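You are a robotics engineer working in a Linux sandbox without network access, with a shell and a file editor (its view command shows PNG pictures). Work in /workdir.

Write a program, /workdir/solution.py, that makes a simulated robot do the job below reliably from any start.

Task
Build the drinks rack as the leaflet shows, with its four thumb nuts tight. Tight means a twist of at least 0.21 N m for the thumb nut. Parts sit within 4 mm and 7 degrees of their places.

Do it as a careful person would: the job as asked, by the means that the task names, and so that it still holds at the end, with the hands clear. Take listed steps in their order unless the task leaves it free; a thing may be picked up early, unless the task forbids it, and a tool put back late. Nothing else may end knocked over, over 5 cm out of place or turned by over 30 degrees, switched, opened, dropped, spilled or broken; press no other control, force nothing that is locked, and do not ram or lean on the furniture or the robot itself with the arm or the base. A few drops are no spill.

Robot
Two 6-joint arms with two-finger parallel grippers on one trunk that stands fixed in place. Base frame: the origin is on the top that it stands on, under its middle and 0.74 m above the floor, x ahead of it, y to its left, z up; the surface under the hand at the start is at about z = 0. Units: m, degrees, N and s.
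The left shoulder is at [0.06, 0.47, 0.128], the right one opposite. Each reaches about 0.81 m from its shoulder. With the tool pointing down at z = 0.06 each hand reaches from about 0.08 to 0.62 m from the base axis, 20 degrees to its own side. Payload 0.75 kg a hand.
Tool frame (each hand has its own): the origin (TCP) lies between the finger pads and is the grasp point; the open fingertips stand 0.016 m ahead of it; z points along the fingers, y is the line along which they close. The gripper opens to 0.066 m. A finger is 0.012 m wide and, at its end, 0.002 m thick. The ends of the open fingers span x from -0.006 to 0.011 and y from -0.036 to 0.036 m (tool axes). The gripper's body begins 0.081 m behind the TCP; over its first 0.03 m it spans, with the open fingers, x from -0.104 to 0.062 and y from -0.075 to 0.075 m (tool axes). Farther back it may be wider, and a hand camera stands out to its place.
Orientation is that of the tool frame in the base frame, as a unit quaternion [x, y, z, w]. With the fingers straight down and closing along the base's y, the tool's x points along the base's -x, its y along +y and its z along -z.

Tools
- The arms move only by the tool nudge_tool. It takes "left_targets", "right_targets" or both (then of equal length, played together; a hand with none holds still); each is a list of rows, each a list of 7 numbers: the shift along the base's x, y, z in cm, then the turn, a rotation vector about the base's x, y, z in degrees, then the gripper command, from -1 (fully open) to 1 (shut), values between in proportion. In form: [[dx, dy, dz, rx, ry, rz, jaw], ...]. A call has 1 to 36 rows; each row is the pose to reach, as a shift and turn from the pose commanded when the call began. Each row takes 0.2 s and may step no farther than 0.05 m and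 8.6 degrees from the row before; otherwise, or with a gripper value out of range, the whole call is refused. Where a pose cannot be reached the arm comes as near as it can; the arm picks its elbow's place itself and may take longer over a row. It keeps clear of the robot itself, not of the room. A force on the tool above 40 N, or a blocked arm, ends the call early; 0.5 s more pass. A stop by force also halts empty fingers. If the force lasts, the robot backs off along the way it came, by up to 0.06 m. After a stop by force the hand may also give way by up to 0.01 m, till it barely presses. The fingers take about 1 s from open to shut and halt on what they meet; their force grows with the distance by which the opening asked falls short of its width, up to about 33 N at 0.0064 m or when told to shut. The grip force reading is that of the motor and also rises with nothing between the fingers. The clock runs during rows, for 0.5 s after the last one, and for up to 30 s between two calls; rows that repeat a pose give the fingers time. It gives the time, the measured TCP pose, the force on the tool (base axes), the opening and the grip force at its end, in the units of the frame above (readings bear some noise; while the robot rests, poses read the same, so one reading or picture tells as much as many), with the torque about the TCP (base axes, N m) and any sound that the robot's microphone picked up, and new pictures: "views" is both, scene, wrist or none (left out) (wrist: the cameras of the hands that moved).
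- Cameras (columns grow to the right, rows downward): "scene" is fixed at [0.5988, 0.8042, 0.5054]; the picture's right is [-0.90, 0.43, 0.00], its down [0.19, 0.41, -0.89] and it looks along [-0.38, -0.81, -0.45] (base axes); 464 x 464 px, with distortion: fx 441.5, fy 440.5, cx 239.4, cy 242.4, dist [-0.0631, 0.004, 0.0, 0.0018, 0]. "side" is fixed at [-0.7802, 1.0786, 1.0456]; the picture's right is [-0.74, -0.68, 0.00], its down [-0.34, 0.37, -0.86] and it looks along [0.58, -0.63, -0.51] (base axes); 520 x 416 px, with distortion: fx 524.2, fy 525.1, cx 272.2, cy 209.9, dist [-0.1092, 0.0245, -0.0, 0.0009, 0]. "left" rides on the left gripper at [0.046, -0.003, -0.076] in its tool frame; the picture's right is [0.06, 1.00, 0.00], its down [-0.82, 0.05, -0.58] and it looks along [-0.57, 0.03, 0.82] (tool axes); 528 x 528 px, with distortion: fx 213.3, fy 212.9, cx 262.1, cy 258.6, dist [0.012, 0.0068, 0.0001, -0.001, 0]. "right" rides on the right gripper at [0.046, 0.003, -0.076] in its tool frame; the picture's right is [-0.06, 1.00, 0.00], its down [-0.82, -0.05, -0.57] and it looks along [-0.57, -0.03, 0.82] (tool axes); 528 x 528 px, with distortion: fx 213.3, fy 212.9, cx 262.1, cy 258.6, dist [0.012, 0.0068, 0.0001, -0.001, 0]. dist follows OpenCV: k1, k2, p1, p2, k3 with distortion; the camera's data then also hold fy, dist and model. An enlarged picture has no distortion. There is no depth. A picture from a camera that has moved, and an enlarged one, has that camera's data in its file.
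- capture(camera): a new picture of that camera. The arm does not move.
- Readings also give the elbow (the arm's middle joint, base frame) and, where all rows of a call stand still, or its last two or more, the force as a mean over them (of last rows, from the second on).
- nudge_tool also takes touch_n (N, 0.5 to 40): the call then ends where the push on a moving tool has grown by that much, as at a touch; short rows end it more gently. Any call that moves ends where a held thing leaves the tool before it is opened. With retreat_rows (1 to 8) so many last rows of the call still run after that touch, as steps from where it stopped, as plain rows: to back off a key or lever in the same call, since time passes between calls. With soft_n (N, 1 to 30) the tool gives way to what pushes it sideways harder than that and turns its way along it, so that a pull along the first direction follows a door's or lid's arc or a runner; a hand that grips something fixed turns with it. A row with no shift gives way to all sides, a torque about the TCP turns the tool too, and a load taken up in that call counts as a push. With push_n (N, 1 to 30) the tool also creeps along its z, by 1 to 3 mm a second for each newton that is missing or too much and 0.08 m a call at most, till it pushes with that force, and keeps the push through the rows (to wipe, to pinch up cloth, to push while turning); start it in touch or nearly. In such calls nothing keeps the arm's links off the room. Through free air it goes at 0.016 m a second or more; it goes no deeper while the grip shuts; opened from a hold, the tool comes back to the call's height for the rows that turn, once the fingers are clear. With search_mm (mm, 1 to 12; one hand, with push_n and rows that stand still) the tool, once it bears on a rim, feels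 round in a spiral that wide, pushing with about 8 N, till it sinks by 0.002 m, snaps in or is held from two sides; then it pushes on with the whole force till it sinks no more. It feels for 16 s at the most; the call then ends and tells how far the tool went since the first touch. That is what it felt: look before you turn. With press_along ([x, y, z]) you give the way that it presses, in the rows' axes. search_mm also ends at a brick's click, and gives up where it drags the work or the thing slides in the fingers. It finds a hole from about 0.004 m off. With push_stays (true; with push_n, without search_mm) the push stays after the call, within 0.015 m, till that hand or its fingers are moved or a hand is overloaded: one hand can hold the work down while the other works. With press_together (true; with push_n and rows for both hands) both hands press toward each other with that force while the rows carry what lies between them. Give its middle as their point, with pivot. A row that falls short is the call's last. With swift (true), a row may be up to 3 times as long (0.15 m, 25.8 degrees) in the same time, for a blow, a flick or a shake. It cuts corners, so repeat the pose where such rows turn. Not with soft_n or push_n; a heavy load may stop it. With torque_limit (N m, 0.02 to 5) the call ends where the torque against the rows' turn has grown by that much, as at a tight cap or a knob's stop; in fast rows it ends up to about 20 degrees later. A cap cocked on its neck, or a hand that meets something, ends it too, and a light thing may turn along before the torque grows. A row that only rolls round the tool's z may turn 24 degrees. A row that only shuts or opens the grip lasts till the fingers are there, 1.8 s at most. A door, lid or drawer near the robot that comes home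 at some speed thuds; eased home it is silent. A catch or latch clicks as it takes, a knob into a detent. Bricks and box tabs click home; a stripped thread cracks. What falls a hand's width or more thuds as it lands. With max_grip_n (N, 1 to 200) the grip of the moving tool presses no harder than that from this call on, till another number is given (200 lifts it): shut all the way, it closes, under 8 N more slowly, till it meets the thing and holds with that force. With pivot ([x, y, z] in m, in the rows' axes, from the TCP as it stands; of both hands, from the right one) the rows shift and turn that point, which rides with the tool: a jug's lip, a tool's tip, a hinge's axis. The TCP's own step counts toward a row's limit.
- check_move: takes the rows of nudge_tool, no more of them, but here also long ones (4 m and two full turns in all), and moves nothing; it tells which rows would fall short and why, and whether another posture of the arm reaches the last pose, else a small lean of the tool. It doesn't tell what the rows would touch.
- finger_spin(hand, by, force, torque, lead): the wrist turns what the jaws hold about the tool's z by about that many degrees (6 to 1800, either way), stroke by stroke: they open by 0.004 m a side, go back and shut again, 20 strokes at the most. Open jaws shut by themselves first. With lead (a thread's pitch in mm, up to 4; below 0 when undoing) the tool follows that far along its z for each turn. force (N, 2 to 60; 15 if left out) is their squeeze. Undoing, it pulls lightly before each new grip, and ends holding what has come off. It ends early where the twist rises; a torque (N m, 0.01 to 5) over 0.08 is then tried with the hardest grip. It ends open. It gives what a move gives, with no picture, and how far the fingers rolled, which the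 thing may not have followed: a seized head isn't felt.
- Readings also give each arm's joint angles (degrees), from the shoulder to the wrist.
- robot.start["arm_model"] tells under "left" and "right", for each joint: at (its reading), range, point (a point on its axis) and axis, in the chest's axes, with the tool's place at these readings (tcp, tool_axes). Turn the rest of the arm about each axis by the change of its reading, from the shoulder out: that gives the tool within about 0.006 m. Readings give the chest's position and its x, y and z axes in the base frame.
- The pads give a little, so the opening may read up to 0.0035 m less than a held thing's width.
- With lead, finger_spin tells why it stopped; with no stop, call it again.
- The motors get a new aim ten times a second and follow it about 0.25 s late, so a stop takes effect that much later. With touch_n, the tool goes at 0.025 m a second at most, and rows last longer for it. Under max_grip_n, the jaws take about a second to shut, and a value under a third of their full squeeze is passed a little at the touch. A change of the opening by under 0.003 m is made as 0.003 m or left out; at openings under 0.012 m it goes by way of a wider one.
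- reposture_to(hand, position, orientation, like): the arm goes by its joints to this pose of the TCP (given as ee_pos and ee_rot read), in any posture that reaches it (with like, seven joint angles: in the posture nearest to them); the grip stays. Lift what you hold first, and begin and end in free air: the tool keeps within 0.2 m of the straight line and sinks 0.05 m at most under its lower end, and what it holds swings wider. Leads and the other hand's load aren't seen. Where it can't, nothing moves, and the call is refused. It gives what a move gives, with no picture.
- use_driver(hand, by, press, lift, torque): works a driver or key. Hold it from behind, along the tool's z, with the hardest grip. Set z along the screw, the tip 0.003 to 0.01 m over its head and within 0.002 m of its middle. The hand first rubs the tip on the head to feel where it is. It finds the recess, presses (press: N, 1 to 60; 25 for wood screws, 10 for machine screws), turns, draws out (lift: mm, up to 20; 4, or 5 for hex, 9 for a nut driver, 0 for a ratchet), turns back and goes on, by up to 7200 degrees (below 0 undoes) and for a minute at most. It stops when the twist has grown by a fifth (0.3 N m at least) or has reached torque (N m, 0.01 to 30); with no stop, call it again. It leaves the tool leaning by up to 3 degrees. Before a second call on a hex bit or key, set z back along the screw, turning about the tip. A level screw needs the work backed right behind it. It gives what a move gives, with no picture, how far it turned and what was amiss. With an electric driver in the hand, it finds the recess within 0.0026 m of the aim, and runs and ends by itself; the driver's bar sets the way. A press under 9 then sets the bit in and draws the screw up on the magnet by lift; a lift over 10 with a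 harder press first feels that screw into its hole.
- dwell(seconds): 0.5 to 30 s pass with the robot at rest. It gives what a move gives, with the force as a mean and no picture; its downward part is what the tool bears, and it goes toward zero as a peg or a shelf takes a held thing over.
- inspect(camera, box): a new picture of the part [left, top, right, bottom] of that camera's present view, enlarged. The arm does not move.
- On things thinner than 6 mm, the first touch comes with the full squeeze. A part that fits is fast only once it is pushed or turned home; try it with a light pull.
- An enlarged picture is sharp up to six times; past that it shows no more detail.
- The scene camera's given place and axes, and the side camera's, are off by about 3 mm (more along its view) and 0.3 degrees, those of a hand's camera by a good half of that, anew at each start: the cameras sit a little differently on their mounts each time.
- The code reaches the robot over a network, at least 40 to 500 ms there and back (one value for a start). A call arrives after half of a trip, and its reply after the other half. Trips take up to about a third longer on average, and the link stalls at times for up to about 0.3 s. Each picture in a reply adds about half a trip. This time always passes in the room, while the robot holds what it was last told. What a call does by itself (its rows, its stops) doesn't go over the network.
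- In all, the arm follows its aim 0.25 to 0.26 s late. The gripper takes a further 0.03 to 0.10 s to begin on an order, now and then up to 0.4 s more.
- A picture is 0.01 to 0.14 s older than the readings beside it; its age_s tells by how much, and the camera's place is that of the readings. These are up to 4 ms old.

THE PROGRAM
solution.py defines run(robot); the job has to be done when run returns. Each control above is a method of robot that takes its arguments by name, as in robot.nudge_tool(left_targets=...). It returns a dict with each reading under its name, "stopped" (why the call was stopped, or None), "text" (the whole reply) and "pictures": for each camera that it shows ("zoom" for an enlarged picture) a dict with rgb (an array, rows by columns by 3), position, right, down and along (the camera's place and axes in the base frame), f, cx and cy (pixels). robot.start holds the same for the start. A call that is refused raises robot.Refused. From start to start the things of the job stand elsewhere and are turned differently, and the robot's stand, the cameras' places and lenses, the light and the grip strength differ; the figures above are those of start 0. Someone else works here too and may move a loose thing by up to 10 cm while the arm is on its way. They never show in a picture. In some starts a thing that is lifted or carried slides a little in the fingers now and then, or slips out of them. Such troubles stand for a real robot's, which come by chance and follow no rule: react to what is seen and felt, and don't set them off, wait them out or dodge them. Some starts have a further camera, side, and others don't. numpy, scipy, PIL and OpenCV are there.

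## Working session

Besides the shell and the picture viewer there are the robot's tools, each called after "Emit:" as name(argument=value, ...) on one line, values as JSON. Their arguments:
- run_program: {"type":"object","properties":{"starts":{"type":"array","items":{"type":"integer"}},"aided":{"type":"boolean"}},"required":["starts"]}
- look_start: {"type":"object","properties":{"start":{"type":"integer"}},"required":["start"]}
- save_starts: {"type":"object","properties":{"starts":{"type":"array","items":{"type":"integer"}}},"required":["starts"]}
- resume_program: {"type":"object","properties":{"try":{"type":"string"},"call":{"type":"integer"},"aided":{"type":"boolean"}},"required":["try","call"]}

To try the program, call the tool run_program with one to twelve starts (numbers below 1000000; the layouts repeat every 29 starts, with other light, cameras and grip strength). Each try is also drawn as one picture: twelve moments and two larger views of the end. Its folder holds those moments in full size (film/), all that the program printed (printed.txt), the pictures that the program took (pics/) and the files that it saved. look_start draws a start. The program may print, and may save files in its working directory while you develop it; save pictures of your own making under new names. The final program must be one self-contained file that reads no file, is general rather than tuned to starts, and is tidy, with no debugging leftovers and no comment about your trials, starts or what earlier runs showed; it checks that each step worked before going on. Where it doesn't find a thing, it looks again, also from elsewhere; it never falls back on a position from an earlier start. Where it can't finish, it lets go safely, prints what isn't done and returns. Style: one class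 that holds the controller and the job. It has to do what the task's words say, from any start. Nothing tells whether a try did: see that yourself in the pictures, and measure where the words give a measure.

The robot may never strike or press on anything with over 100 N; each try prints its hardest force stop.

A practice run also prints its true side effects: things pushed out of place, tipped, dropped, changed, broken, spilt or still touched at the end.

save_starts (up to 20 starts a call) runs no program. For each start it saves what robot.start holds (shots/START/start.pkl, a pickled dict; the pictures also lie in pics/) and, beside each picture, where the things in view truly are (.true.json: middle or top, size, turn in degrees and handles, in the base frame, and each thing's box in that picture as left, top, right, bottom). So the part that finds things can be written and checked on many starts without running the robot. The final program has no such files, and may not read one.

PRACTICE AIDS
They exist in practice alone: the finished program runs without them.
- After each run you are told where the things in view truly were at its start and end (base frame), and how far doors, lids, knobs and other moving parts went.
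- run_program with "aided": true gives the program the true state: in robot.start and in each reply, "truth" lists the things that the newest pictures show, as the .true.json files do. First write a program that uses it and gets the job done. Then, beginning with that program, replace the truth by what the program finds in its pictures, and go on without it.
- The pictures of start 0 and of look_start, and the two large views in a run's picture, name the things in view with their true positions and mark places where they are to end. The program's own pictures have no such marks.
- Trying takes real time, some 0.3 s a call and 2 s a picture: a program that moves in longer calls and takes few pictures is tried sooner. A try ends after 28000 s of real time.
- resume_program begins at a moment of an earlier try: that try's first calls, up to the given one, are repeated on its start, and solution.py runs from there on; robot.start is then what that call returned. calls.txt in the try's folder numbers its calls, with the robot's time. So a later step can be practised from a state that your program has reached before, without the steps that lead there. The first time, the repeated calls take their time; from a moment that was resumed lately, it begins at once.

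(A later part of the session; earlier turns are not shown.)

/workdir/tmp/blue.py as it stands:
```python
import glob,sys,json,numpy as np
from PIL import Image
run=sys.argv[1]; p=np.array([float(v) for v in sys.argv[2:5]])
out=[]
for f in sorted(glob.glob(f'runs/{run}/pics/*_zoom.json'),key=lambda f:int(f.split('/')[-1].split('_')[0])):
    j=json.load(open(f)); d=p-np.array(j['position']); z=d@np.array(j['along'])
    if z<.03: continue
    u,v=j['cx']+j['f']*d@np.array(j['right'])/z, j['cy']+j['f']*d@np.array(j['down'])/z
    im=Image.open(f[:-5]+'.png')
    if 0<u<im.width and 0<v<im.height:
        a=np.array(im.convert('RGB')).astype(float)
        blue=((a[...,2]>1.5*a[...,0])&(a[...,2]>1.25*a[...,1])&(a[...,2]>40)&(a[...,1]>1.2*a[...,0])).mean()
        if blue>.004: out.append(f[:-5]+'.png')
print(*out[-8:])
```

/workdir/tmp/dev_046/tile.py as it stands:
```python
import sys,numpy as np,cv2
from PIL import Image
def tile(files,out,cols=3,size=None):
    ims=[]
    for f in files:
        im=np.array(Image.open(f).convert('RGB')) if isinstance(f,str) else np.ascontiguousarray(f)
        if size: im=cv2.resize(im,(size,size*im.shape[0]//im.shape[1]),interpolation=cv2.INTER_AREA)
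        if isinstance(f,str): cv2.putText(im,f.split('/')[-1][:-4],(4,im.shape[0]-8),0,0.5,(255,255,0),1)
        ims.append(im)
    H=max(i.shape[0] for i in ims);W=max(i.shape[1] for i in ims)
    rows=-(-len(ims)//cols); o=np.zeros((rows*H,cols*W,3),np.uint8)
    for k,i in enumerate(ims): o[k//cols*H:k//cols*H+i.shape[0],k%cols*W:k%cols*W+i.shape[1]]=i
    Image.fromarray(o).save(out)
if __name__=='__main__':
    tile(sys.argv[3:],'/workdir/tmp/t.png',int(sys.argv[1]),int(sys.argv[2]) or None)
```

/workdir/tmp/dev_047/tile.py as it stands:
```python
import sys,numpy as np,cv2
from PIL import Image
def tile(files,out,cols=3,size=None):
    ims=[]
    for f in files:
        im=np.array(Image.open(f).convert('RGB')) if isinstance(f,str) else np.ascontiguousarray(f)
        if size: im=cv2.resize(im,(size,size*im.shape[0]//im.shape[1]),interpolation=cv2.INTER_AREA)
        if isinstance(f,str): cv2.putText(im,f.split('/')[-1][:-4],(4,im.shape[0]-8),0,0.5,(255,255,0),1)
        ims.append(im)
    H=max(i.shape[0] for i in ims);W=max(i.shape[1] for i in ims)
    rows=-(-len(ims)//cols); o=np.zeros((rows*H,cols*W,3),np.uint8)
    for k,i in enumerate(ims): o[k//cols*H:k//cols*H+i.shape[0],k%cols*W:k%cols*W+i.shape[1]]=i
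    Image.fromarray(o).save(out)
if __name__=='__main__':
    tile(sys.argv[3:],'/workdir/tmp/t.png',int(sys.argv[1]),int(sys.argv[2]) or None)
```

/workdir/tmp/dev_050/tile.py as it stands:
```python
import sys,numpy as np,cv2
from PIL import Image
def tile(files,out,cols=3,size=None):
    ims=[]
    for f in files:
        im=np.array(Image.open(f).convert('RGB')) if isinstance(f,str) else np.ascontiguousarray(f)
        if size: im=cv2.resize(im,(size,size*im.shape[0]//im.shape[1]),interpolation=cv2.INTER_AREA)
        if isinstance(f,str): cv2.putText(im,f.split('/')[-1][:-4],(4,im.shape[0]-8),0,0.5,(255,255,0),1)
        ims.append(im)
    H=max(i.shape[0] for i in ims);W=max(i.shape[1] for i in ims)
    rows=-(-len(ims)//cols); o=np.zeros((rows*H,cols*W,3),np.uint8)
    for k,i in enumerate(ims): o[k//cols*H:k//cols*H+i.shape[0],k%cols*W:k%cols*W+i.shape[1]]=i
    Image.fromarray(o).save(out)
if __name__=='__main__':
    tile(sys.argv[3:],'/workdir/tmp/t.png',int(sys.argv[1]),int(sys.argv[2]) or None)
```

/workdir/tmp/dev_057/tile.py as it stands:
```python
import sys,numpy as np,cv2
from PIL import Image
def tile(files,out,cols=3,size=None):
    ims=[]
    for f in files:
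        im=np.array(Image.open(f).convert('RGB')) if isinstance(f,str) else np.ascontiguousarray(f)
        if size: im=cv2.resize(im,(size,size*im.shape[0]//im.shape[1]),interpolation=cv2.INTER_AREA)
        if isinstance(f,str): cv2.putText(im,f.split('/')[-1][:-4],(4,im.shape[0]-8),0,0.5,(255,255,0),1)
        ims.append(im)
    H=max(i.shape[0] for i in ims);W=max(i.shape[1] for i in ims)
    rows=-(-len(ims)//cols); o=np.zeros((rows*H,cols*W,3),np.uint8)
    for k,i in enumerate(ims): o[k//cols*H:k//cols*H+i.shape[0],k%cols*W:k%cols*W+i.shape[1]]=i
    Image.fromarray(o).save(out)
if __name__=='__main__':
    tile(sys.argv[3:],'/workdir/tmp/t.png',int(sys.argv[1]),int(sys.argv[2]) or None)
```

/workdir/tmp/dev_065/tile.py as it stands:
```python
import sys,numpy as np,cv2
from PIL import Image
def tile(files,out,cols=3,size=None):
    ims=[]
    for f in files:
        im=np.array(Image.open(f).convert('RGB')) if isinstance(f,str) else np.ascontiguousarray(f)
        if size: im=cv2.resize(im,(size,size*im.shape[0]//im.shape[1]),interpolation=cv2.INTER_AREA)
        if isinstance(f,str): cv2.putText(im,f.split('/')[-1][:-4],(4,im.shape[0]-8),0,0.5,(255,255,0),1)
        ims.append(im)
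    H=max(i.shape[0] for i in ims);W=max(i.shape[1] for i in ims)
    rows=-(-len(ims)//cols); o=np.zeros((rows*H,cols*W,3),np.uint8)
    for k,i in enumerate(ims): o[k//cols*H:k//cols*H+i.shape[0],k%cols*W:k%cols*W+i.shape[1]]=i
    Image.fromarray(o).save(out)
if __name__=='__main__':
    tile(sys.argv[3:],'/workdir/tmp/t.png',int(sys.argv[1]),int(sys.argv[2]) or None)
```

Emit:
run_program(starts=[240,241,242,243,244,245,246,247,248,249,250,251])

```text
start 240: the program ran to its end; ended at 2145 s after 1341 calls; force stops 0; side effects: none; picture: runs/065_start240/film.png
truly, at the start (base frame, m): upper deck middle [0.37, 0.292, 0.015], turned 1.0 degrees; rack post middle [0.495, -0.253, 0.091], turned -90.0 degrees; bay divider middle [0.295, -0.262, 0.033], turned -90.0 degrees; rack post middle [0.495, -0.311, 0.091], turned -90.0 degrees; bay divider middle [0.295, -0.314, 0.033], turned -90.0 degrees; rack post middle [0.495, -0.369, 0.091], turned -90.0 degrees; bay divider middle [0.295, -0.366, 0.033], turned -90.0 degrees; rack post middle [0.495, -0.427, 0.091], turned -90.0 degrees; bay divider middle [0.295, -0.418, 0.033], turned -90.0 degrees; red bay tag middle [0.132, -0.097, 0.015], turned 118.0 degrees; orange bay tag middle [0.171, -0.043, 0.015], turned -118.0 degrees; yellow bay tag middle [0.234, 0.104, 0.015], turned -52.0 degrees; green bay tag middle [0.201, 0.434, 0.015], turned 31.0 degrees; blue bay tag middle [0.223, -0.124, 0.015], turned 162.0 degrees; purple bay tag middle [0.233, -0.038, 0.015], turned 121.0 degrees; drinks sign middle [0.405, -0.34, 0.038], turned -90.0 degrees
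truly, at the end (base frame, m): upper deck middle [0.361, -0.015, 0.169], turned -90.0 degrees; rack post middle [0.416, 0.13, 0.101], turned -2.0 degrees; bay divider middle [0.362, 0.028, 0.197], turned 90.0 degrees; rack post middle [0.304, 0.13, 0.101], turned -2.0 degrees; bay divider middle [0.362, -0.056, 0.197], turned -90.0 degrees; rack post middle [0.303, -0.16, 0.101], turned -1.0 degrees; bay divider middle [0.362, -0.058, 0.043], turned -90.0 degrees; rack post middle [0.416, -0.16, 0.101], turned -91.0 degrees; bay divider middle [0.362, 0.028, 0.043], turned -90.0 degrees; red bay tag middle [0.297, 0.072, 0.187], turned 90.0 degrees; orange bay tag middle [0.297, -0.014, 0.187], turned -90.0 degrees; yellow bay tag middle [0.297, -0.1, 0.187], turned 90.0 degrees; green bay tag middle [0.297, 0.072, 0.033], turned -90.0 degrees; blue bay tag middle [0.297, -0.014, 0.033], turned -90.0 degrees; purple bay tag middle [0.297, -0.1, 0.033], turned 90.0 degrees; drinks sign middle [0.425, -0.015, 0.202], turned -90.0 degrees
The rack is built.

start 241: the program ran to its end; ended at 2447 s after 1549 calls; force stops 0; side effects: none; picture: runs/065_start241/film.png
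truly, at the start (base frame, m): upper deck middle [0.365, 0.28, 0.015], turned 0.0 degrees; rack post middle [0.495, -0.253, 0.091], turned -90.0 degrees; bay divider middle [0.295, -0.262, 0.033], turned -90.0 degrees; rack post middle [0.495, -0.311, 0.091], turned -90.0 degrees; bay divider middle [0.295, -0.314, 0.033], turned -90.0 degrees; rack post middle [0.495, -0.369, 0.091], turned -90.0 degrees; bay divider middle [0.295, -0.366, 0.033], turned -90.0 degrees; rack post middle [0.495, -0.427, 0.091], turned -90.0 degrees; bay divider middle [0.295, -0.418, 0.033], turned -90.0 degrees; red bay tag middle [0.143, -0.034, 0.015], turned -9.0 degrees; orange bay tag middle [0.482, 0.065, 0.015], turned -86.0 degrees; yellow bay tag middle [0.244, 0.066, 0.015], turned -88.0 degrees; green bay tag middle [0.37, 0.5, 0.015], turned -166.0 degrees; blue bay tag middle [0.505, -0.076, 0.015], turned 164.0 degrees; purple bay tag middle [0.113, -0.293, 0.015], turned 117.0 degrees; drinks sign middle [0.405, -0.34, 0.038], turned -90.0 degrees
truly, at the end (base frame, m): upper deck middle [0.361, -0.015, 0.169], turned -90.0 degrees; rack post middle [0.304, 0.131, 0.101], turned 0.0 degrees; bay divider middle [0.362, 0.028, 0.197], turned 90.0 degrees; rack post middle [0.416, 0.13, 0.101], turned 90.0 degrees; bay divider middle [0.363, -0.06, 0.197], turned -90.0 degrees; rack post middle [0.304, -0.16, 0.101], turned -2.0 degrees; bay divider middle [0.362, -0.058, 0.043], turned -90.0 degrees; rack post middle [0.416, -0.16, 0.101], turned -91.0 degrees; bay divider middle [0.362, 0.028, 0.043], turned -90.0 degrees; red bay tag middle [0.297, 0.071, 0.187], turned -90.0 degrees; orange bay tag middle [0.298, -0.015, 0.187], turned 91.0 degrees; yellow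 bay tag middle [0.298, -0.101, 0.187], turned -90.0 degrees; green bay tag middle [0.297, 0.071, 0.033], turned 90.0 degrees; purple bay tag middle [0.297, -0.101, 0.033], turned 90.0 degrees; drinks sign middle [0.425, -0.015, 0.202], turned -90.0 degrees; thumb nut middle [0.415, 0.13, 0.179], turned 94.0 degrees
Trying again: the deck slipped out of the fingers.
The rack is built.

start 242: the program ran to its end; ended at 2121 s after 1408 calls; force stops 0; side effects: none; picture: runs/065_start242/film.png
truly, at the start (base frame, m): upper deck middle [0.407, 0.307, 0.015], turned -3.0 degrees; rack post middle [0.495, -0.253, 0.091], turned -90.0 degrees; bay divider middle [0.295, -0.262, 0.033], turned -90.0 degrees; rack post middle [0.495, -0.311, 0.091], turned -90.0 degrees; bay divider middle [0.295, -0.314, 0.033], turned -90.0 degrees; rack post middle [0.495, -0.369, 0.091], turned -90.0 degrees; bay divider middle [0.295, -0.366, 0.033], turned -90.0 degrees; rack post middle [0.495, -0.427, 0.091], turned -90.0 degrees; bay divider middle [0.295, -0.418, 0.033], turned -90.0 degrees; red bay tag middle [0.042, 0.147, 0.015], turned -38.0 degrees; orange bay tag middle [0.147, -0.269, 0.015], turned 58.0 degrees; yellow bay tag middle [0.477, 0.149, 0.015], turned -104.0 degrees; green bay tag middle [0.16, 0.094, 0.015], turned 83.0 degrees; blue bay tag middle [0.112, -0.062, 0.015], turned -41.0 degrees; purple bay tag middle [0.194, -0.223, 0.015], turned 161.0 degrees; drinks sign middle [0.405, -0.34, 0.038], turned -90.0 degrees
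truly, at the end (base frame, m): upper deck middle [0.361, -0.014, 0.169], turned -90.0 degrees; rack post middle [0.416, 0.13, 0.101], turned -1.0 degrees; bay divider middle [0.363, 0.03, 0.197], turned 90.0 degrees; rack post middle [0.304, -0.16, 0.101], turned -2.0 degrees; bay divider middle [0.362, -0.057, 0.197], turned -90.0 degrees; rack post middle [0.304, 0.13, 0.101], turned -2.0 degrees; bay divider middle [0.362, -0.057, 0.043], turned -90.0 degrees; rack post middle [0.416, -0.16, 0.101], turned -92.0 degrees; bay divider middle [0.361, 0.028, 0.043], turned -90.0 degrees; red bay tag middle [0.298, 0.072, 0.187], turned -90.0 degrees; orange bay tag middle [0.298, -0.014, 0.187], turned 90.0 degrees; yellow bay tag middle [0.297, -0.1, 0.187], turned -90.0 degrees; green bay tag middle [0.297, 0.071, 0.033], turned 90.0 degrees; blue bay tag middle [0.297, -0.015, 0.033], turned -90.0 degrees; purple bay tag middle [0.297, -0.101, 0.033], turned -90.0 degrees; drinks sign middle [0.425, -0.014, 0.202], turned -90.0 degrees
The rack is built.

start 243: the program ran to its end; ended at 2092 s after 1399 calls; force stops 0; side effects: none; picture: runs/065_start243/film.png
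truly, at the start (base frame, m): upper deck middle [0.314, 0.234, 0.015], turned 1.0 degrees; rack post middle [0.445, -0.303, 0.091], turned -90.0 degrees; bay divider middle [0.245, -0.312, 0.033], turned -90.0 degrees; rack post middle [0.445, -0.361, 0.091], turned -90.0 degrees; bay divider middle [0.245, -0.364, 0.033], turned -90.0 degrees; rack post middle [0.445, -0.419, 0.091], turned -90.0 degrees; bay divider middle [0.245, -0.416, 0.033], turned -90.0 degrees; rack post middle [0.445, -0.477, 0.091], turned -90.0 degrees; bay divider middle [0.245, -0.468, 0.033], turned -90.0 degrees; red bay tag middle [0.184, -0.026, 0.015], turned 22.0 degrees; orange bay tag middle [0.444, 0.123, 0.015], turned 0.0 degrees; yellow bay tag middle [0.19, 0.078, 0.015], turned 81.0 degrees; green bay tag middle [0.182, -0.169, 0.015], turned 104.0 degrees; blue bay tag middle [0.007, -0.09, 0.015], turned 58.0 degrees; purple bay tag middle [0.102, -0.269, 0.015], turned -107.0 degrees; drinks sign middle [0.355, -0.39, 0.038], turned -90.0 degrees
truly, at the end (base frame, m): upper deck middle [0.31, -0.065, 0.169], turned -90.0 degrees; rack post middle [0.254, -0.21, 0.101], turned -2.0 degrees; bay divider middle [0.313, -0.106, 0.197], turned -90.0 degrees; rack post middle [0.366, -0.21, 0.101], turned -91.0 degrees; bay divider middle [0.312, -0.022, 0.197], turned -90.0 degrees; rack post middle [0.254, 0.081, 0.101], turned 0.0 degrees; bay divider middle [0.311, -0.108, 0.043], turned -90.0 degrees; rack post middle [0.366, 0.08, 0.101], turned 0.0 degrees; bay divider middle [0.312, -0.022, 0.043], turned -90.0 degrees; red bay tag middle [0.247, 0.021, 0.187], turned -90.0 degrees; orange bay tag middle [0.247, -0.066, 0.187], turned -90.0 degrees; yellow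 bay tag middle [0.248, -0.151, 0.187], turned -90.0 degrees; green bay tag middle [0.247, 0.021, 0.033], turned 90.0 degrees; blue bay tag middle [0.246, -0.065, 0.033], turned 90.0 degrees; purple bay tag middle [0.246, -0.151, 0.033], turned -90.0 degrees; drinks sign middle [0.374, -0.065, 0.202], turned -90.0 degrees
The rack is built.

start 244: the program ran to its end; ended at 2613 s after 1322 calls; force stops 0; side effects: none; picture: runs/065_start244/film.png
truly, at the start (base frame, m): upper deck middle [0.405, 0.313, 0.015], turned 10.0 degrees; rack post middle [0.495, -0.253, 0.091], turned -90.0 degrees; bay divider middle [0.295, -0.262, 0.033], turned -90.0 degrees; rack post middle [0.495, -0.311, 0.091], turned -90.0 degrees; bay divider middle [0.295, -0.314, 0.033], turned -90.0 degrees; rack post middle [0.495, -0.369, 0.091], turned -90.0 degrees; bay divider middle [0.295, -0.366, 0.033], turned -90.0 degrees; rack post middle [0.495, -0.427, 0.091], turned -90.0 degrees; bay divider middle [0.295, -0.418, 0.033], turned -90.0 degrees; red bay tag middle [0.134, -0.17, 0.015], turned -29.0 degrees; orange bay tag middle [0.083, -0.266, 0.015], turned -31.0 degrees; yellow bay tag middle [0.192, -0.117, 0.015], turned -161.0 degrees; green bay tag middle [0.191, 0.067, 0.015], turned -177.0 degrees; blue bay tag middle [0.157, -0.255, 0.015], turned -98.0 degrees; purple bay tag middle [0.199, 0.108, 0.015], turned 75.0 degrees; drinks sign middle [0.405, -0.34, 0.038], turned -90.0 degrees
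truly, at the end (base frame, m): upper deck middle [0.361, -0.014, 0.169], turned -90.0 degrees; rack post middle [0.303, -0.16, 0.101], turned -2.0 degrees; bay divider middle [0.362, 0.029, 0.197], turned 90.0 degrees; rack post middle [0.416, 0.13, 0.101], turned 89.0 degrees; bay divider middle [0.362, -0.057, 0.197], turned -90.0 degrees; rack post middle [0.304, 0.13, 0.101], turned -1.0 degrees; bay divider middle [0.362, -0.057, 0.043], turned -90.0 degrees; rack post middle [0.416, -0.16, 0.101], turned -91.0 degrees; bay divider middle [0.361, 0.028, 0.043], turned -90.0 degrees; red bay tag middle [0.297, 0.072, 0.187], turned -90.0 degrees; orange bay tag middle [0.297, -0.014, 0.187], turned -90.0 degrees; yellow bay tag middle [0.297, -0.1, 0.187], turned 90.0 degrees; green bay tag middle [0.296, 0.071, 0.033], turned 90.0 degrees; blue bay tag middle [0.297, -0.014, 0.033], turned -90.0 degrees; purple bay tag middle [0.297, -0.101, 0.033], turned 90.0 degrees; drinks sign middle [0.424, -0.015, 0.202], turned -90.0 degrees
The rack is built.

start 245: the program ran to its end; ended at 2137 s after 1392 calls; force stops 0; side effects: none; picture: runs/065_start245/film.png
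truly, at the start (base frame, m): upper deck middle [0.365, 0.28, 0.015], turned 0.0 degrees; rack post middle [0.495, -0.253, 0.091], turned -90.0 degrees; bay divider middle [0.295, -0.262, 0.033], turned -90.0 degrees; rack post middle [0.495, -0.311, 0.091], turned -90.0 degrees; bay divider middle [0.295, -0.314, 0.033], turned -90.0 degrees; rack post middle [0.495, -0.369, 0.091], turned -90.0 degrees; bay divider middle [0.295, -0.366, 0.033], turned -90.0 degrees; rack post middle [0.495, -0.427, 0.091], turned -90.0 degrees; bay divider middle [0.295, -0.418, 0.033], turned -90.0 degrees; red bay tag middle [0.146, 0.105, 0.015], turned 108.0 degrees; orange bay tag middle [0.154, 0.004, 0.015], turned 2.0 degrees; yellow bay tag middle [0.191, -0.319, 0.015], turned 177.0 degrees; green bay tag middle [0.24, 0.055, 0.015], turned 12.0 degrees; blue bay tag middle [0.493, -0.176, 0.015], turned -45.0 degrees; purple bay tag middle [0.189, -0.111, 0.015], turned 37.0 degrees; drinks sign middle [0.405, -0.34, 0.038], turned -90.0 degrees
truly, at the end (base frame, m): upper deck middle [0.361, -0.013, 0.169], turned -90.0 degrees; rack post middle [0.304, 0.131, 0.101], turned -1.0 degrees; bay divider middle [0.363, 0.029, 0.197], turned 90.0 degrees; rack post middle [0.416, 0.13, 0.101], turned 89.0 degrees; bay divider middle [0.363, -0.057, 0.197], turned -90.0 degrees; rack post middle [0.304, -0.16, 0.101], turned -2.0 degrees; bay divider middle [0.361, -0.058, 0.043], turned -90.0 degrees; rack post middle [0.416, -0.16, 0.101], turned -92.0 degrees; bay divider middle [0.362, 0.029, 0.043], turned -90.0 degrees; red bay tag middle [0.298, 0.073, 0.187], turned 90.0 degrees; orange bay tag middle [0.298, -0.014, 0.187], turned 90.0 degrees; yellow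 bay tag middle [0.298, -0.1, 0.187], turned -90.0 degrees; green bay tag middle [0.296, 0.071, 0.033], turned -90.0 degrees; blue bay tag middle [0.296, -0.015, 0.033], turned 90.0 degrees; purple bay tag middle [0.297, -0.101, 0.033], turned 90.0 degrees; drinks sign middle [0.425, -0.014, 0.202], turned -90.0 degrees
Trying again: the nut slipped out of the fingers.
The rack is built.

start 246: the program ran to its end; ended at 2429 s after 1484 calls; force stops 0; side effects: none; picture: runs/065_start246/film.png
truly, at the start (base frame, m): upper deck middle [0.36, 0.289, 0.015], turned -1.0 degrees; rack post middle [0.495, -0.253, 0.091], turned -90.0 degrees; bay divider middle [0.295, -0.262, 0.033], turned -90.0 degrees; rack post middle [0.495, -0.311, 0.091], turned -90.0 degrees; bay divider middle [0.295, -0.314, 0.033], turned -90.0 degrees; rack post middle [0.495, -0.369, 0.091], turned -90.0 degrees; bay divider middle [0.295, -0.366, 0.033], turned -90.0 degrees; rack post middle [0.495, -0.427, 0.091], turned -90.0 degrees; bay divider middle [0.295, -0.418, 0.033], turned -90.0 degrees; red bay tag middle [0.502, -0.068, 0.015], turned 110.0 degrees; orange bay tag middle [0.494, -0.138, 0.015], turned -176.0 degrees; yellow bay tag middle [0.239, -0.111, 0.015], turned -100.0 degrees; green bay tag middle [0.233, 0.064, 0.015], turned -121.0 degrees; blue bay tag middle [0.161, -0.163, 0.015], turned -7.0 degrees; purple bay tag middle [0.23, -0.171, 0.015], turned 28.0 degrees; drinks sign middle [0.405, -0.34, 0.038], turned -90.0 degrees
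truly, at the end (base frame, m): upper deck middle [0.359, -0.015, 0.169], turned -90.0 degrees; rack post middle [0.416, 0.13, 0.101], turned -1.0 degrees; bay divider middle [0.36, 0.029, 0.197], turned 90.0 degrees; rack post middle [0.304, -0.16, 0.101], turned -2.0 degrees; bay divider middle [0.36, -0.055, 0.197], turned -90.0 degrees; rack post middle [0.305, 0.13, 0.101], turned 0.0 degrees; bay divider middle [0.362, -0.058, 0.043], turned -90.0 degrees; rack post middle [0.416, -0.159, 0.101], turned -90.0 degrees; bay divider middle [0.362, 0.028, 0.043], turned -90.0 degrees; red bay tag middle [0.296, 0.071, 0.187], turned -90.0 degrees; orange bay tag middle [0.296, -0.015, 0.187], turned -90.0 degrees; yellow bay tag middle [0.296, -0.101, 0.187], turned 90.0 degrees; green bay tag middle [0.297, 0.071, 0.033], turned -90.0 degrees; blue bay tag middle [0.297, -0.014, 0.033], turned 90.0 degrees; purple bay tag middle [0.297, -0.101, 0.033], turned 90.0 degrees; drinks sign middle [0.423, -0.015, 0.202], turned -90.0 degrees
The rack is built.

start 247: the program ran to its end; ended at 2241 s after 1363 calls; force stops 0; side effects: none; picture: runs/065_start247/film.png
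truly, at the start (base frame, m): upper deck middle [0.321, 0.238, 0.015], turned 0.0 degrees; rack post middle [0.445, -0.303, 0.091], turned -90.0 degrees; bay divider middle [0.245, -0.312, 0.033], turned -90.0 degrees; rack post middle [0.445, -0.361, 0.091], turned -90.0 degrees; bay divider middle [0.245, -0.364, 0.033], turned -90.0 degrees; rack post middle [0.445, -0.419, 0.091], turned -90.0 degrees; bay divider middle [0.245, -0.416, 0.033], turned -90.0 degrees; rack post middle [0.445, -0.477, 0.091], turned -90.0 degrees; bay divider middle [0.245, -0.468, 0.033], turned -90.0 degrees; red bay tag middle [0.108, 0.027, 0.015], turned -92.0 degrees; orange bay tag middle [0.084, -0.312, 0.015], turned 161.0 degrees; yellow bay tag middle [0.127, -0.078, 0.015], turned -87.0 degrees; green bay tag middle [0.189, -0.086, 0.015], turned -104.0 degrees; blue bay tag middle [0.195, 0.07, 0.015], turned 59.0 degrees; purple bay tag middle [0.435, -0.239, 0.015], turned -102.0 degrees; drinks sign middle [0.355, -0.39, 0.038], turned -90.0 degrees
truly, at the end (base frame, m): upper deck middle [0.311, -0.065, 0.169], turned -90.0 degrees; rack post middle [0.254, -0.21, 0.101], turned -2.0 degrees; bay divider middle [0.312, -0.108, 0.197], turned -90.0 degrees; rack post middle [0.366, -0.21, 0.101], turned -92.0 degrees; bay divider middle [0.312, -0.022, 0.197], turned -90.0 degrees; rack post middle [0.255, 0.08, 0.101], turned 0.0 degrees; bay divider middle [0.312, -0.108, 0.043], turned -90.0 degrees; rack post middle [0.366, 0.08, 0.101], turned -1.0 degrees; bay divider middle [0.312, -0.022, 0.043], turned -90.0 degrees; red bay tag middle [0.247, 0.021, 0.187], turned -90.0 degrees; orange bay tag middle [0.247, -0.065, 0.187], turned -90.0 degrees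; yellow bay tag middle [0.248, -0.151, 0.187], turned -90.0 degrees; green bay tag middle [0.247, 0.022, 0.033], turned -90.0 degrees; blue bay tag middle [0.247, -0.065, 0.033], turned 90.0 degrees; purple bay tag middle [0.247, -0.15, 0.033], turned -91.0 degrees; drinks sign middle [0.374, -0.065, 0.202], turned -90.0 degrees
Trying again: the hand was stopped on its way.
The rack is built.

start 248: the program ran to its end; ended at 2286 s after 1283 calls; force stops 0; side effects: none; picture: runs/065_start248/film.png
truly, at the start (base frame, m): upper deck middle [0.369, 0.243, 0.015], turned 2.0 degrees; rack post middle [0.495, -0.303, 0.091], turned -90.0 degrees; bay divider middle [0.295, -0.312, 0.033], turned -90.0 degrees; rack post middle [0.495, -0.361, 0.091], turned -90.0 degrees; bay divider middle [0.295, -0.364, 0.033], turned -90.0 degrees; rack post middle [0.495, -0.419, 0.091], turned -90.0 degrees; bay divider middle [0.295, -0.416, 0.033], turned -90.0 degrees; rack post middle [0.495, -0.477, 0.091], turned -90.0 degrees; bay divider middle [0.295, -0.468, 0.033], turned -90.0 degrees; red bay tag middle [0.476, 0.065, 0.015], turned -175.0 degrees; orange bay tag middle [0.132, 0.155, 0.015], turned 176.0 degrees; yellow bay tag middle [0.476, -0.09, 0.015], turned -25.0 degrees; green bay tag middle [0.254, 0.401, 0.015], turned 76.0 degrees; blue bay tag middle [0.142, -0.091, 0.015], turned -96.0 degrees; purple bay tag middle [0.17, -0.348, 0.015], turned 49.0 degrees; drinks sign middle [0.405, -0.39, 0.038], turned -90.0 degrees
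truly, at the end (base frame, m): upper deck middle [0.36, -0.065, 0.169], turned -90.0 degrees; rack post middle [0.304, -0.21, 0.101], turned -2.0 degrees; bay divider middle [0.361, -0.022, 0.197], turned -89.0 degrees; rack post middle [0.416, -0.21, 0.101], turned -90.0 degrees; bay divider middle [0.362, -0.107, 0.197], turned -90.0 degrees; rack post middle [0.416, 0.081, 0.101], turned -91.0 degrees; bay divider middle [0.361, -0.108, 0.043], turned -90.0 degrees; bay divider middle [0.362, -0.021, 0.043], turned -90.0 degrees; red bay tag middle [0.296, 0.021, 0.187], turned 90.0 degrees; orange bay tag middle [0.297, -0.065, 0.187], turned -90.0 degrees; yellow bay tag middle [0.297, -0.151, 0.187], turned 90.0 degrees; green bay tag middle [0.296, 0.022, 0.033], turned 90.0 degrees; blue bay tag middle [0.296, -0.064, 0.033], turned -90.0 degrees; purple bay tag middle [0.296, -0.15, 0.033], turned 90.0 degrees; drinks sign middle [0.424, -0.064, 0.202], turned -90.0 degrees; thumb nut middle [0.304, 0.081, 0.18], turned -161.0 degrees
Trying again: the nut is not where it was.
The rack is built.

start 249: the program ran to its end; ended at 2459 s after 1286 calls; force stops 0; side effects: none; picture: runs/065_start249/film.png
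truly, at the start (base frame, m): upper deck middle [0.394, 0.322, 0.015], turned -5.0 degrees; rack post middle [0.495, -0.253, 0.091], turned -90.0 degrees; bay divider middle [0.295, -0.262, 0.033], turned -90.0 degrees; rack post middle [0.495, -0.311, 0.091], turned -90.0 degrees; bay divider middle [0.295, -0.314, 0.033], turned -90.0 degrees; rack post middle [0.495, -0.369, 0.091], turned -90.0 degrees; bay divider middle [0.295, -0.366, 0.033], turned -90.0 degrees; rack post middle [0.495, -0.427, 0.091], turned -90.0 degrees; bay divider middle [0.295, -0.418, 0.033], turned -90.0 degrees; red bay tag middle [0.217, -0.377, 0.015], turned -36.0 degrees; orange bay tag middle [0.123, -0.001, 0.015], turned -8.0 degrees; yellow bay tag middle [0.087, 0.059, 0.015], turned 157.0 degrees; green bay tag middle [0.24, -0.074, 0.015], turned -163.0 degrees; blue bay tag middle [0.229, 0.008, 0.015], turned 82.0 degrees; purple bay tag middle [0.157, 0.064, 0.015], turned -75.0 degrees; drinks sign middle [0.405, -0.34, 0.038], turned -90.0 degrees
truly, at the end (base frame, m): upper deck middle [0.361, -0.013, 0.169], turned -90.0 degrees; rack post middle [0.304, 0.131, 0.101], turned 0.0 degrees; bay divider middle [0.362, 0.03, 0.197], turned 90.0 degrees; rack post middle [0.415, 0.131, 0.101], turned 90.0 degrees; bay divider middle [0.362, -0.057, 0.197], turned -90.0 degrees; rack post middle [0.304, -0.16, 0.101], turned -2.0 degrees; bay divider middle [0.362, -0.057, 0.043], turned -90.0 degrees; rack post middle [0.416, -0.16, 0.101], turned -92.0 degrees; bay divider middle [0.361, 0.028, 0.043], turned -90.0 degrees; red bay tag middle [0.297, 0.072, 0.187], turned -90.0 degrees; orange bay tag middle [0.297, -0.014, 0.187], turned -90.0 degrees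; yellow bay tag middle [0.298, -0.1, 0.187], turned 90.0 degrees; green bay tag middle [0.296, 0.071, 0.033], turned -90.0 degrees; blue bay tag middle [0.297, -0.014, 0.033], turned 90.0 degrees; purple bay tag middle [0.297, -0.101, 0.033], turned -90.0 degrees; drinks sign middle [0.424, -0.014, 0.202], turned -90.0 degrees
The rack is built.

start 250: the program ran to its end; ended at 2139 s after 1352 calls; force stops 0; side effects: none; picture: runs/065_start250/film.png
truly, at the start (base frame, m): upper deck middle [0.353, 0.228, 0.015], turned 0.0 degrees; rack post middle [0.495, -0.303, 0.091], turned -90.0 degrees; bay divider middle [0.295, -0.312, 0.033], turned -90.0 degrees; rack post middle [0.495, -0.361, 0.091], turned -90.0 degrees; bay divider middle [0.295, -0.364, 0.033], turned -90.0 degrees; rack post middle [0.495, -0.419, 0.091], turned -90.0 degrees; bay divider middle [0.295, -0.416, 0.033], turned -90.0 degrees; rack post middle [0.495, -0.477, 0.091], turned -90.0 degrees; bay divider middle [0.295, -0.468, 0.033], turned -90.0 degrees; red bay tag middle [0.169, -0.16, 0.015], turned 32.0 degrees; orange bay tag middle [0.214, -0.201, 0.015], turned -105.0 degrees; yellow bay tag middle [0.477, 0.038, 0.015], turned 0.0 degrees; green bay tag middle [0.495, -0.139, 0.015], turned 148.0 degrees; blue bay tag middle [0.198, -0.462, 0.015], turned 124.0 degrees; purple bay tag middle [0.147, -0.234, 0.015], turned -58.0 degrees; drinks sign middle [0.405, -0.39, 0.038], turned -90.0 degrees
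truly, at the end (base frame, m): upper deck middle [0.361, -0.065, 0.169], turned -90.0 degrees; rack post middle [0.416, 0.08, 0.101], turned 89.0 degrees; bay divider middle [0.363, -0.108, 0.197], turned -90.0 degrees; rack post middle [0.304, -0.211, 0.101], turned -1.0 degrees; bay divider middle [0.364, -0.022, 0.197], turned 90.0 degrees; rack post middle [0.416, -0.21, 0.101], turned -90.0 degrees; bay divider middle [0.361, -0.108, 0.043], turned -90.0 degrees; rack post middle [0.304, 0.081, 0.101], turned 0.0 degrees; bay divider middle [0.362, -0.022, 0.043], turned -90.0 degrees; red bay tag middle [0.298, 0.021, 0.187], turned 90.0 degrees; orange bay tag middle [0.298, -0.065, 0.187], turned -90.0 degrees; yellow bay tag middle [0.298, -0.151, 0.187], turned -90.0 degrees; green bay tag middle [0.297, 0.021, 0.033], turned -90.0 degrees; blue bay tag middle [0.297, -0.065, 0.033], turned 90.0 degrees; purple bay tag middle [0.297, -0.151, 0.033], turned -91.0 degrees; drinks sign middle [0.425, -0.065, 0.202], turned -90.0 degrees
Trying again: the nut is not where it was.
The rack is built.

start 251: the program ran to its end; ended at 1960 s after 1264 calls; force stops 0; side effects: none; picture: runs/065_start251/film.png
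truly, at the start (base frame, m): upper deck middle [0.358, 0.274, 0.015], turned -179.0 degrees; rack post middle [0.495, -0.253, 0.091], turned -90.0 degrees; bay divider middle [0.295, -0.262, 0.033], turned -90.0 degrees; rack post middle [0.495, -0.311, 0.091], turned -90.0 degrees; bay divider middle [0.295, -0.314, 0.033], turned -90.0 degrees; rack post middle [0.495, -0.369, 0.091], turned -90.0 degrees; bay divider middle [0.295, -0.366, 0.033], turned -90.0 degrees; rack post middle [0.495, -0.427, 0.091], turned -90.0 degrees; bay divider middle [0.295, -0.418, 0.033], turned -90.0 degrees; red bay tag middle [0.285, -0.203, 0.015], turned -120.0 degrees; orange bay tag middle [0.175, 0.017, 0.015], turned -151.0 degrees; yellow bay tag middle [0.158, 0.097, 0.015], turned 154.0 degrees; green bay tag middle [0.498, 0.062, 0.015], turned 112.0 degrees; blue bay tag middle [0.204, -0.179, 0.015], turned -153.0 degrees; purple bay tag middle [0.249, -0.13, 0.015], turned -128.0 degrees; drinks sign middle [0.405, -0.34, 0.038], turned -90.0 degrees
truly, at the end (base frame, m): upper deck middle [0.361, -0.015, 0.169], turned -90.0 degrees; rack post middle [0.304, 0.13, 0.101], turned -1.0 degrees; bay divider middle [0.362, 0.026, 0.197], turned 90.0 degrees; rack post middle [0.416, 0.13, 0.101], turned 88.0 degrees; bay divider middle [0.363, -0.058, 0.197], turned -90.0 degrees; rack post middle [0.304, -0.16, 0.101], turned -2.0 degrees; bay divider middle [0.361, -0.058, 0.043], turned -90.0 degrees; rack post middle [0.416, -0.16, 0.101], turned -91.0 degrees; bay divider middle [0.362, 0.028, 0.043], turned -90.0 degrees; red bay tag middle [0.297, 0.071, 0.187], turned -90.0 degrees; orange bay tag middle [0.298, -0.015, 0.187], turned -90.0 degrees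; yellow bay tag middle [0.299, -0.101, 0.187], turned 90.0 degrees; green bay tag middle [0.297, 0.072, 0.033], turned 90.0 degrees; blue bay tag middle [0.296, -0.015, 0.033], turned -90.0 degrees; purple bay tag middle [0.297, -0.1, 0.033], turned -90.0 degrees; drinks sign middle [0.425, -0.015, 0.202], turned -90.0 degrees
Trying again: the nut is not where it was.
The rack is built.
```

```bash
cd /workdir && md5sum solution.py tmp/final_065.py; python3 tmp/blue.py 065_start241 .297 -.015 .035; grep -c . runs/065_start241/calls.txt; grep reposture runs/065_start24[17]/calls.txt; grep -n "^TIGHT\|^ASKED\|ASKED,\|PITCH\b.*=\|NUT_SEAT.*=" solution.py | head; sed -n '/def wake_up/,/def new_thing/p' dev/core.py | head -70; python3 tmp/lean2.py 065_start246 .359 -.015 16
```

```text
2435c3938f6cee815444895e5d03c7d6  solution.py
2435c3938f6cee815444895e5d03c7d6  tmp/final_065.py
runs/065_start241/pics/515_zoom.png runs/065_start241/pics/516_zoom.png runs/065_start241/pics/530_zoom.png runs/065_start241/pics/531_zoom.png runs/065_start241/pics/535_zoom.png runs/065_start241/pics/1490_zoom.png runs/065_start241/pics/1492_zoom.png runs/065_start241/pics/1500_zoom.png
1549
runs/065_start241/calls.txt:1 0.9 s reposture_to
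runs/065_start241/calls.txt:3 6.6 s reposture_to
runs/065_start241/calls.txt:429 657.1 s reposture_to
runs/065_start247/calls.txt:1 0.9 s reposture_to
runs/065_start247/calls.txt:3 4.5 s reposture_to
runs/065_start247/calls.txt:1280 2106.2 s reposture_to
689:NUT_SEAT, PITCH, SWEEP, ASKED, TIGHT = (FLOOR - 1.2) * MM, 1 * MM, 290 * DEG, .21, .31
2187:                surplus += max(most - ASKED, 0)
    def wake_up(self, robot):
        self.robot = robot
        self.everything, self.caution = [], 0
        self.doubt = np.zeros((0, 0))
        self.left, self.right = self.arms = [self.new_arm(name) for name in ('left', 'right')]
        self.take_readings(robot.start)
        for arm in self.arms:
            picture = robot.start['pictures'][arm.name]
            arm.mount = inverse(pose(arm.shoulder) @ links(arm.q)[6]) @ self.camera_pose(picture)
            arm.lens = Record(f=picture['f'], centre=np.array([picture['cx'], picture['cy']]),
                              size=len(picture['rgb']))
            arm.seen_at = arm.q

    def log(self, *a):
        pass

    # ------------------------------------------------------------ what is believed

    def new_states(self, deviations):
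        start = len(self.doubt)
        self.doubt = np.pad(self.doubt, (0, len(deviations)))
        self.doubt[start:, start:] = np.diag(deviations ** 2)
        return np.arange(start, len(self.doubt))

    def new_arm(self, name):
        start = self.robot.start
        shoulder = np.add(start['chest position'], start['arm_model'][name]['point'][1])
        return Record(name=name, kind='arm', shoulder=shoulder, shape=SHAPES['grasp'], T=None, aim=None, rest=None,
                      lost=True, errors=np.zeros(len(ARM_DOUBT)), states=self.new_states(ARM_DOUBT), opening=FULL_OPEN,
                      fingers_seen=False, casts=[], idle=[.07], trail=TRAIL.copy(),
                      trail_doubt=np.array([np.diag(row ** 2) for row in TRAIL_DOUBT]))

    def new_thing(self, kind, T=None, deviations=np.zeros(6), parent=None):
246 1524 deck 0.77  | sign    s 0.82 n 102 lean  -1.2                                   | divider s 0.72 n 125 lean  -0.3
246 1528 deck 0.80                                                                      | divider s 0.71 n 125 lean  -0.4
246 1544 deck 0.78  | sign    s 0.99 n 259 lean  -0.8 | divider s 0.78 n 131 lean   0.7 | divider s 0.96 n 126 lean  -6.6
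246 1545 deck 0.72  | sign    s 0.97 n 148 lean   0.4 | divider s 0.74 n 176 lean   0.3                                  
246 1548 deck 0.69  | sign    s 0.79 n 251 lean  -0.3 | divider s 0.75 n 154 lean  -1.1                                  
246 1549 deck 0.65  | sign    s 0.83 n 185 lean  -1.9 | divider s 0.85 n 190 lean  -1.9 | divider s 0.97 n  68 lean  -1.6
246 1551 deck 0.66                                    | divider s 0.95 n  92 lean  -0.8                                  
```

View /workdir/runs/065_start241/film.png

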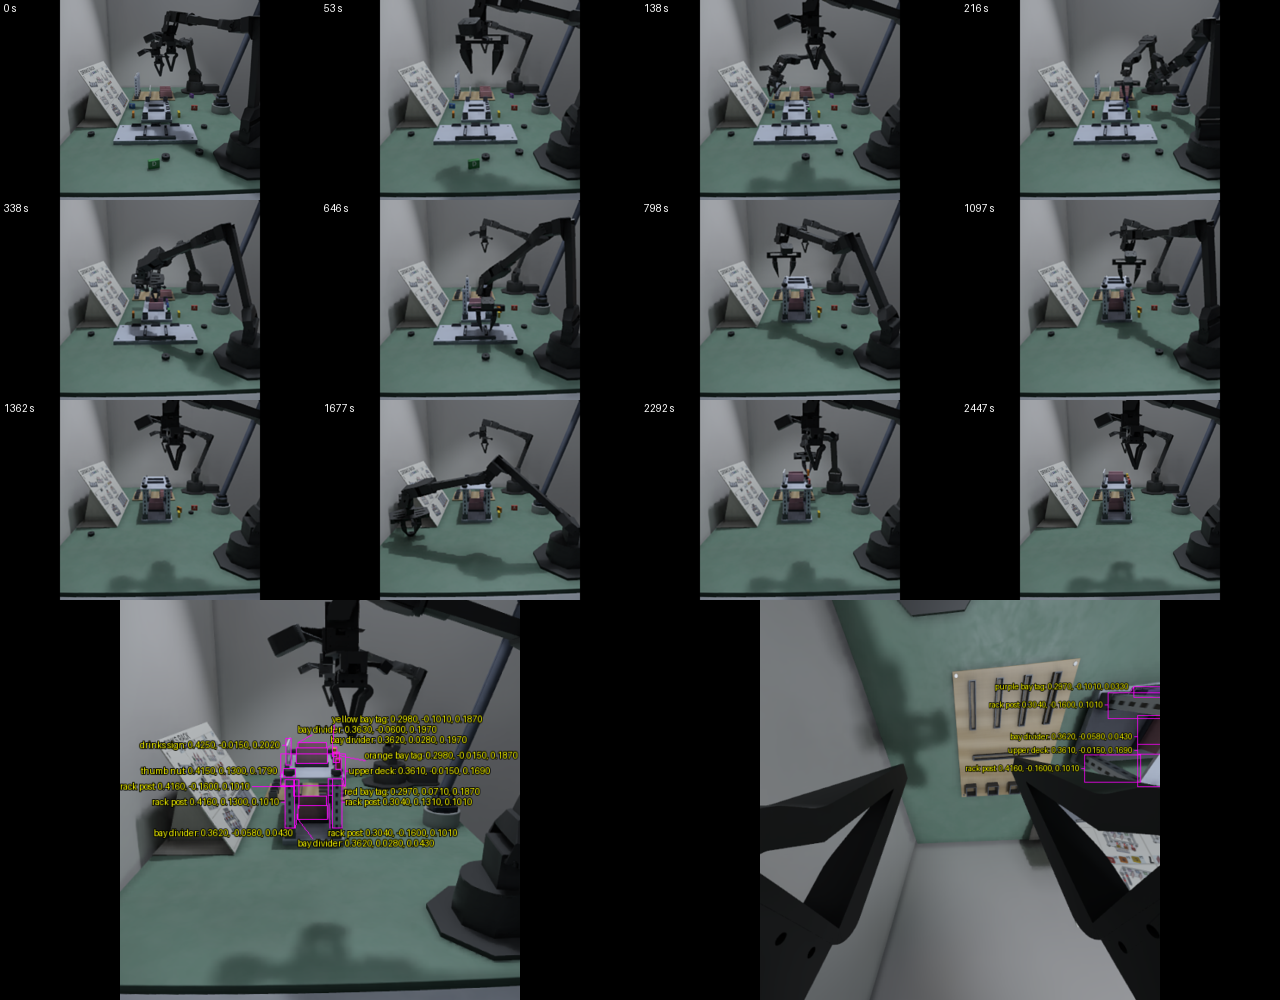

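Emit:
save_starts(starts=[241,246,248])

```text
shots/241: start.pkl, pics/000_scene.true.json, pics/000_right.true.json, pics/000_left.true.json, pics/000_side.true.json
shots/246: start.pkl, pics/000_scene.true.json, pics/000_right.true.json, pics/000_left.true.json, pics/000_side.true.json
shots/248: start.pkl, pics/000_scene.true.json, pics/000_right.true.json, pics/000_left.true.json, pics/000_side.true.json
```

```bash
cd /workdir && python3 dev/tile.py 6 240 runs/065_start241/pics/{535,1490,1492,1500}_zoom.png $(ls runs/065_start246/pics/*_zoom.png | awk -F/ '{split($NF,a,"_"); if(a[1]>=1519 && a[1]<=1546) print a[1], $0}' | sort -n | cut -d' ' -f2) && cp tmp/t.png tmp/d.png; (python3 tmp/lean2.py 065_start241 .361 -.015 60 | cut -c1-125 > tmp/la.txt & python3 tmp/lean2.py 065_start251 .361 -.015 60 | cut -c1-125 > tmp/lb.txt; wait); cat tmp/la.txt tmp/lb.txt | awk '/divider/' | sed 's/| sign[^|]*//'
```

```text
241 1474 deck 0.80  | divider s 0.98 n 118 lean   0.3                                  
241 1482 deck 0.68                                    | divider s 0.98 n 116 lean   0.3                                  
241 1487 deck 0.71                                    | divider s 0.99 n 117 lean   0.6                                  
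241 1505 deck 0.53                                    | divider s 0.95 n 101 lean   0.6                                  
241 1506 deck 0.72  | divider s 0.76 n 135 lean  -0.5                                  
241 1509 deck 0.48                                    | divider s 0.97 n 101 lean   0.8                                  
241 1510 deck 0.71  | divider s 0.73 n 136 lean  -0.5                                  
241 1517 deck 0.56                                    | divider s 0.87 n  69 lean   0.8                                  
241 1518 deck 0.68                                    | divider s 0.76 n 136 lean  -0.5                                  
241 1521 deck 0.49                                    | divider s 0.97 n 100 lean   0.7                                  
241 1522 deck 0.74  | divider s 0.76 n 136 lean  -0.6                                  
241 1525 deck 0.51                                    | divider s 0.97 n 101 lean   0.8                                  
241 1526 deck 0.69  | divider s 0.73 n 136 lean  -0.5                                  
241 1541 deck 0.60                                    | divider s 0.83 n  75 lean   0.8                                  
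241 1542 deck 0.68                                    | divider s 0.73 n 136 lean  -0.6                                  
241 1546 deck 0.55                                    | divider s 0.96 n 102 lean   0.7                                  
241 1547 deck 0.72  | divider s 0.74 n 136 lean  -0.6                                  
241 1550 deck 0.55                                    | divider s 0.97 n 101 lean   0.9                                  
241 1551 deck 0.70  | divider s 0.73 n 136 lean  -0.6                                  
241 1562 deck 0.56                                    | divider s 0.84 n  73 lean   0.8                                  
241 1563 deck 0.68                                    | divider s 0.74 n 136 lean  -0.6                                  
241 1568 deck 0.73                                    | divider s 0.74 n  68 lean  -0.1                                  
241 1589 deck 0.58                                                                      | divider s 0.93 n 104 lean   5.1
241 1590 deck 0.73                                                                      | divider s 0.84 n 118 lean   5.5
241 1594 deck 0.72                                                                      | divider s 0.79 n 121 lean   5.6
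241 1603 deck 0.72                                                                      | divider s 0.85 n 125 lean   5.5
241 1608 deck 0.68                                                                      | divider s 0.88 n 120 lean   5.5
241 1609 deck 0.83  | divider s 0.93 n 114 lean   3.8
241 1611 deck 0.67                                                                      | divider s 0.98 n 123 lean   6.0
241 1615 deck 0.63  | divider s 0.76 n 154 lean  -1.0                                  
241 1616 deck 0.65  | divider s 0.79 n 192 lean  -2.8 | divider s 0.89 n  65 lean  -2.5
241 1618 deck 0.58                                    | divider s 0.95 n  92 lean  -0.7                                  
241 1621 deck 0.65                                                                      | divider s 0.96 n 106 lean   6.6
251 1160 deck 0.80  | divider s 0.87 n 147 lean  -0.8                                  
251 1179 deck 0.77  | divider s 0.80 n 213 lean  -0.0                                  
251 1186 deck 0.70                                                                      | divider s 0.74 n 179 lean  -0.4
251 1187 deck 0.80  | divider s 0.79 n 230 lean  -0.2                                  
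251 1192 deck 0.72  | divider s 0.77 n 168 lean  -0.1 | divider s 0.76 n 167 lean  -0.9
251 1252 deck 0.61                                                                      | divider s 0.93 n  98 lean   0.5
251 1253 deck 0.67                                    | divider s 0.84 n 126 lean   5.9                                  
251 1256 deck 0.65                                                                      | divider s 0.88 n  99 lean   0.6
251 1257 deck 0.70                                    | divider s 0.83 n 125 lean   5.9                                  
251 1265 deck 0.59                                                                      | divider s 0.82 n  87 lean   0.1
251 1266 deck 0.63                                    | divider s 0.87 n 125 lean   5.9                                  
251 1271 deck 0.63                                    | divider s 0.93 n 114 lean   6.1                                  
251 1292 deck 0.76  | divider s 0.83 n 126 lean  -0.5
251 1296 deck 0.78  | divider s 0.90 n 125 lean  -0.6
251 1312 deck 0.68                                                                      | divider s 0.85 n 125 lean  -0.4
251 1317 deck 0.66                                                                      | divider s 0.81 n 111 lean  -0.7
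251 1320 deck 0.81  | divider s 0.94 n 128 lean   6.7 | divider s 0.87 n 118 lean  -1.0
251 1321 deck 0.74  | divider s 0.92 n 178 lean   7.4                                  
251 1324 deck 0.73  | divider s 0.79 n 150 lean   2.8                                  
251 1325 deck 0.73  | divider s 0.88 n 190 lean   4.1 | divider s 0.91 n  68 lean  -3.3
251 1327 deck 0.70                                    | divider s 0.99 n  92 lean   4.5                                  
```

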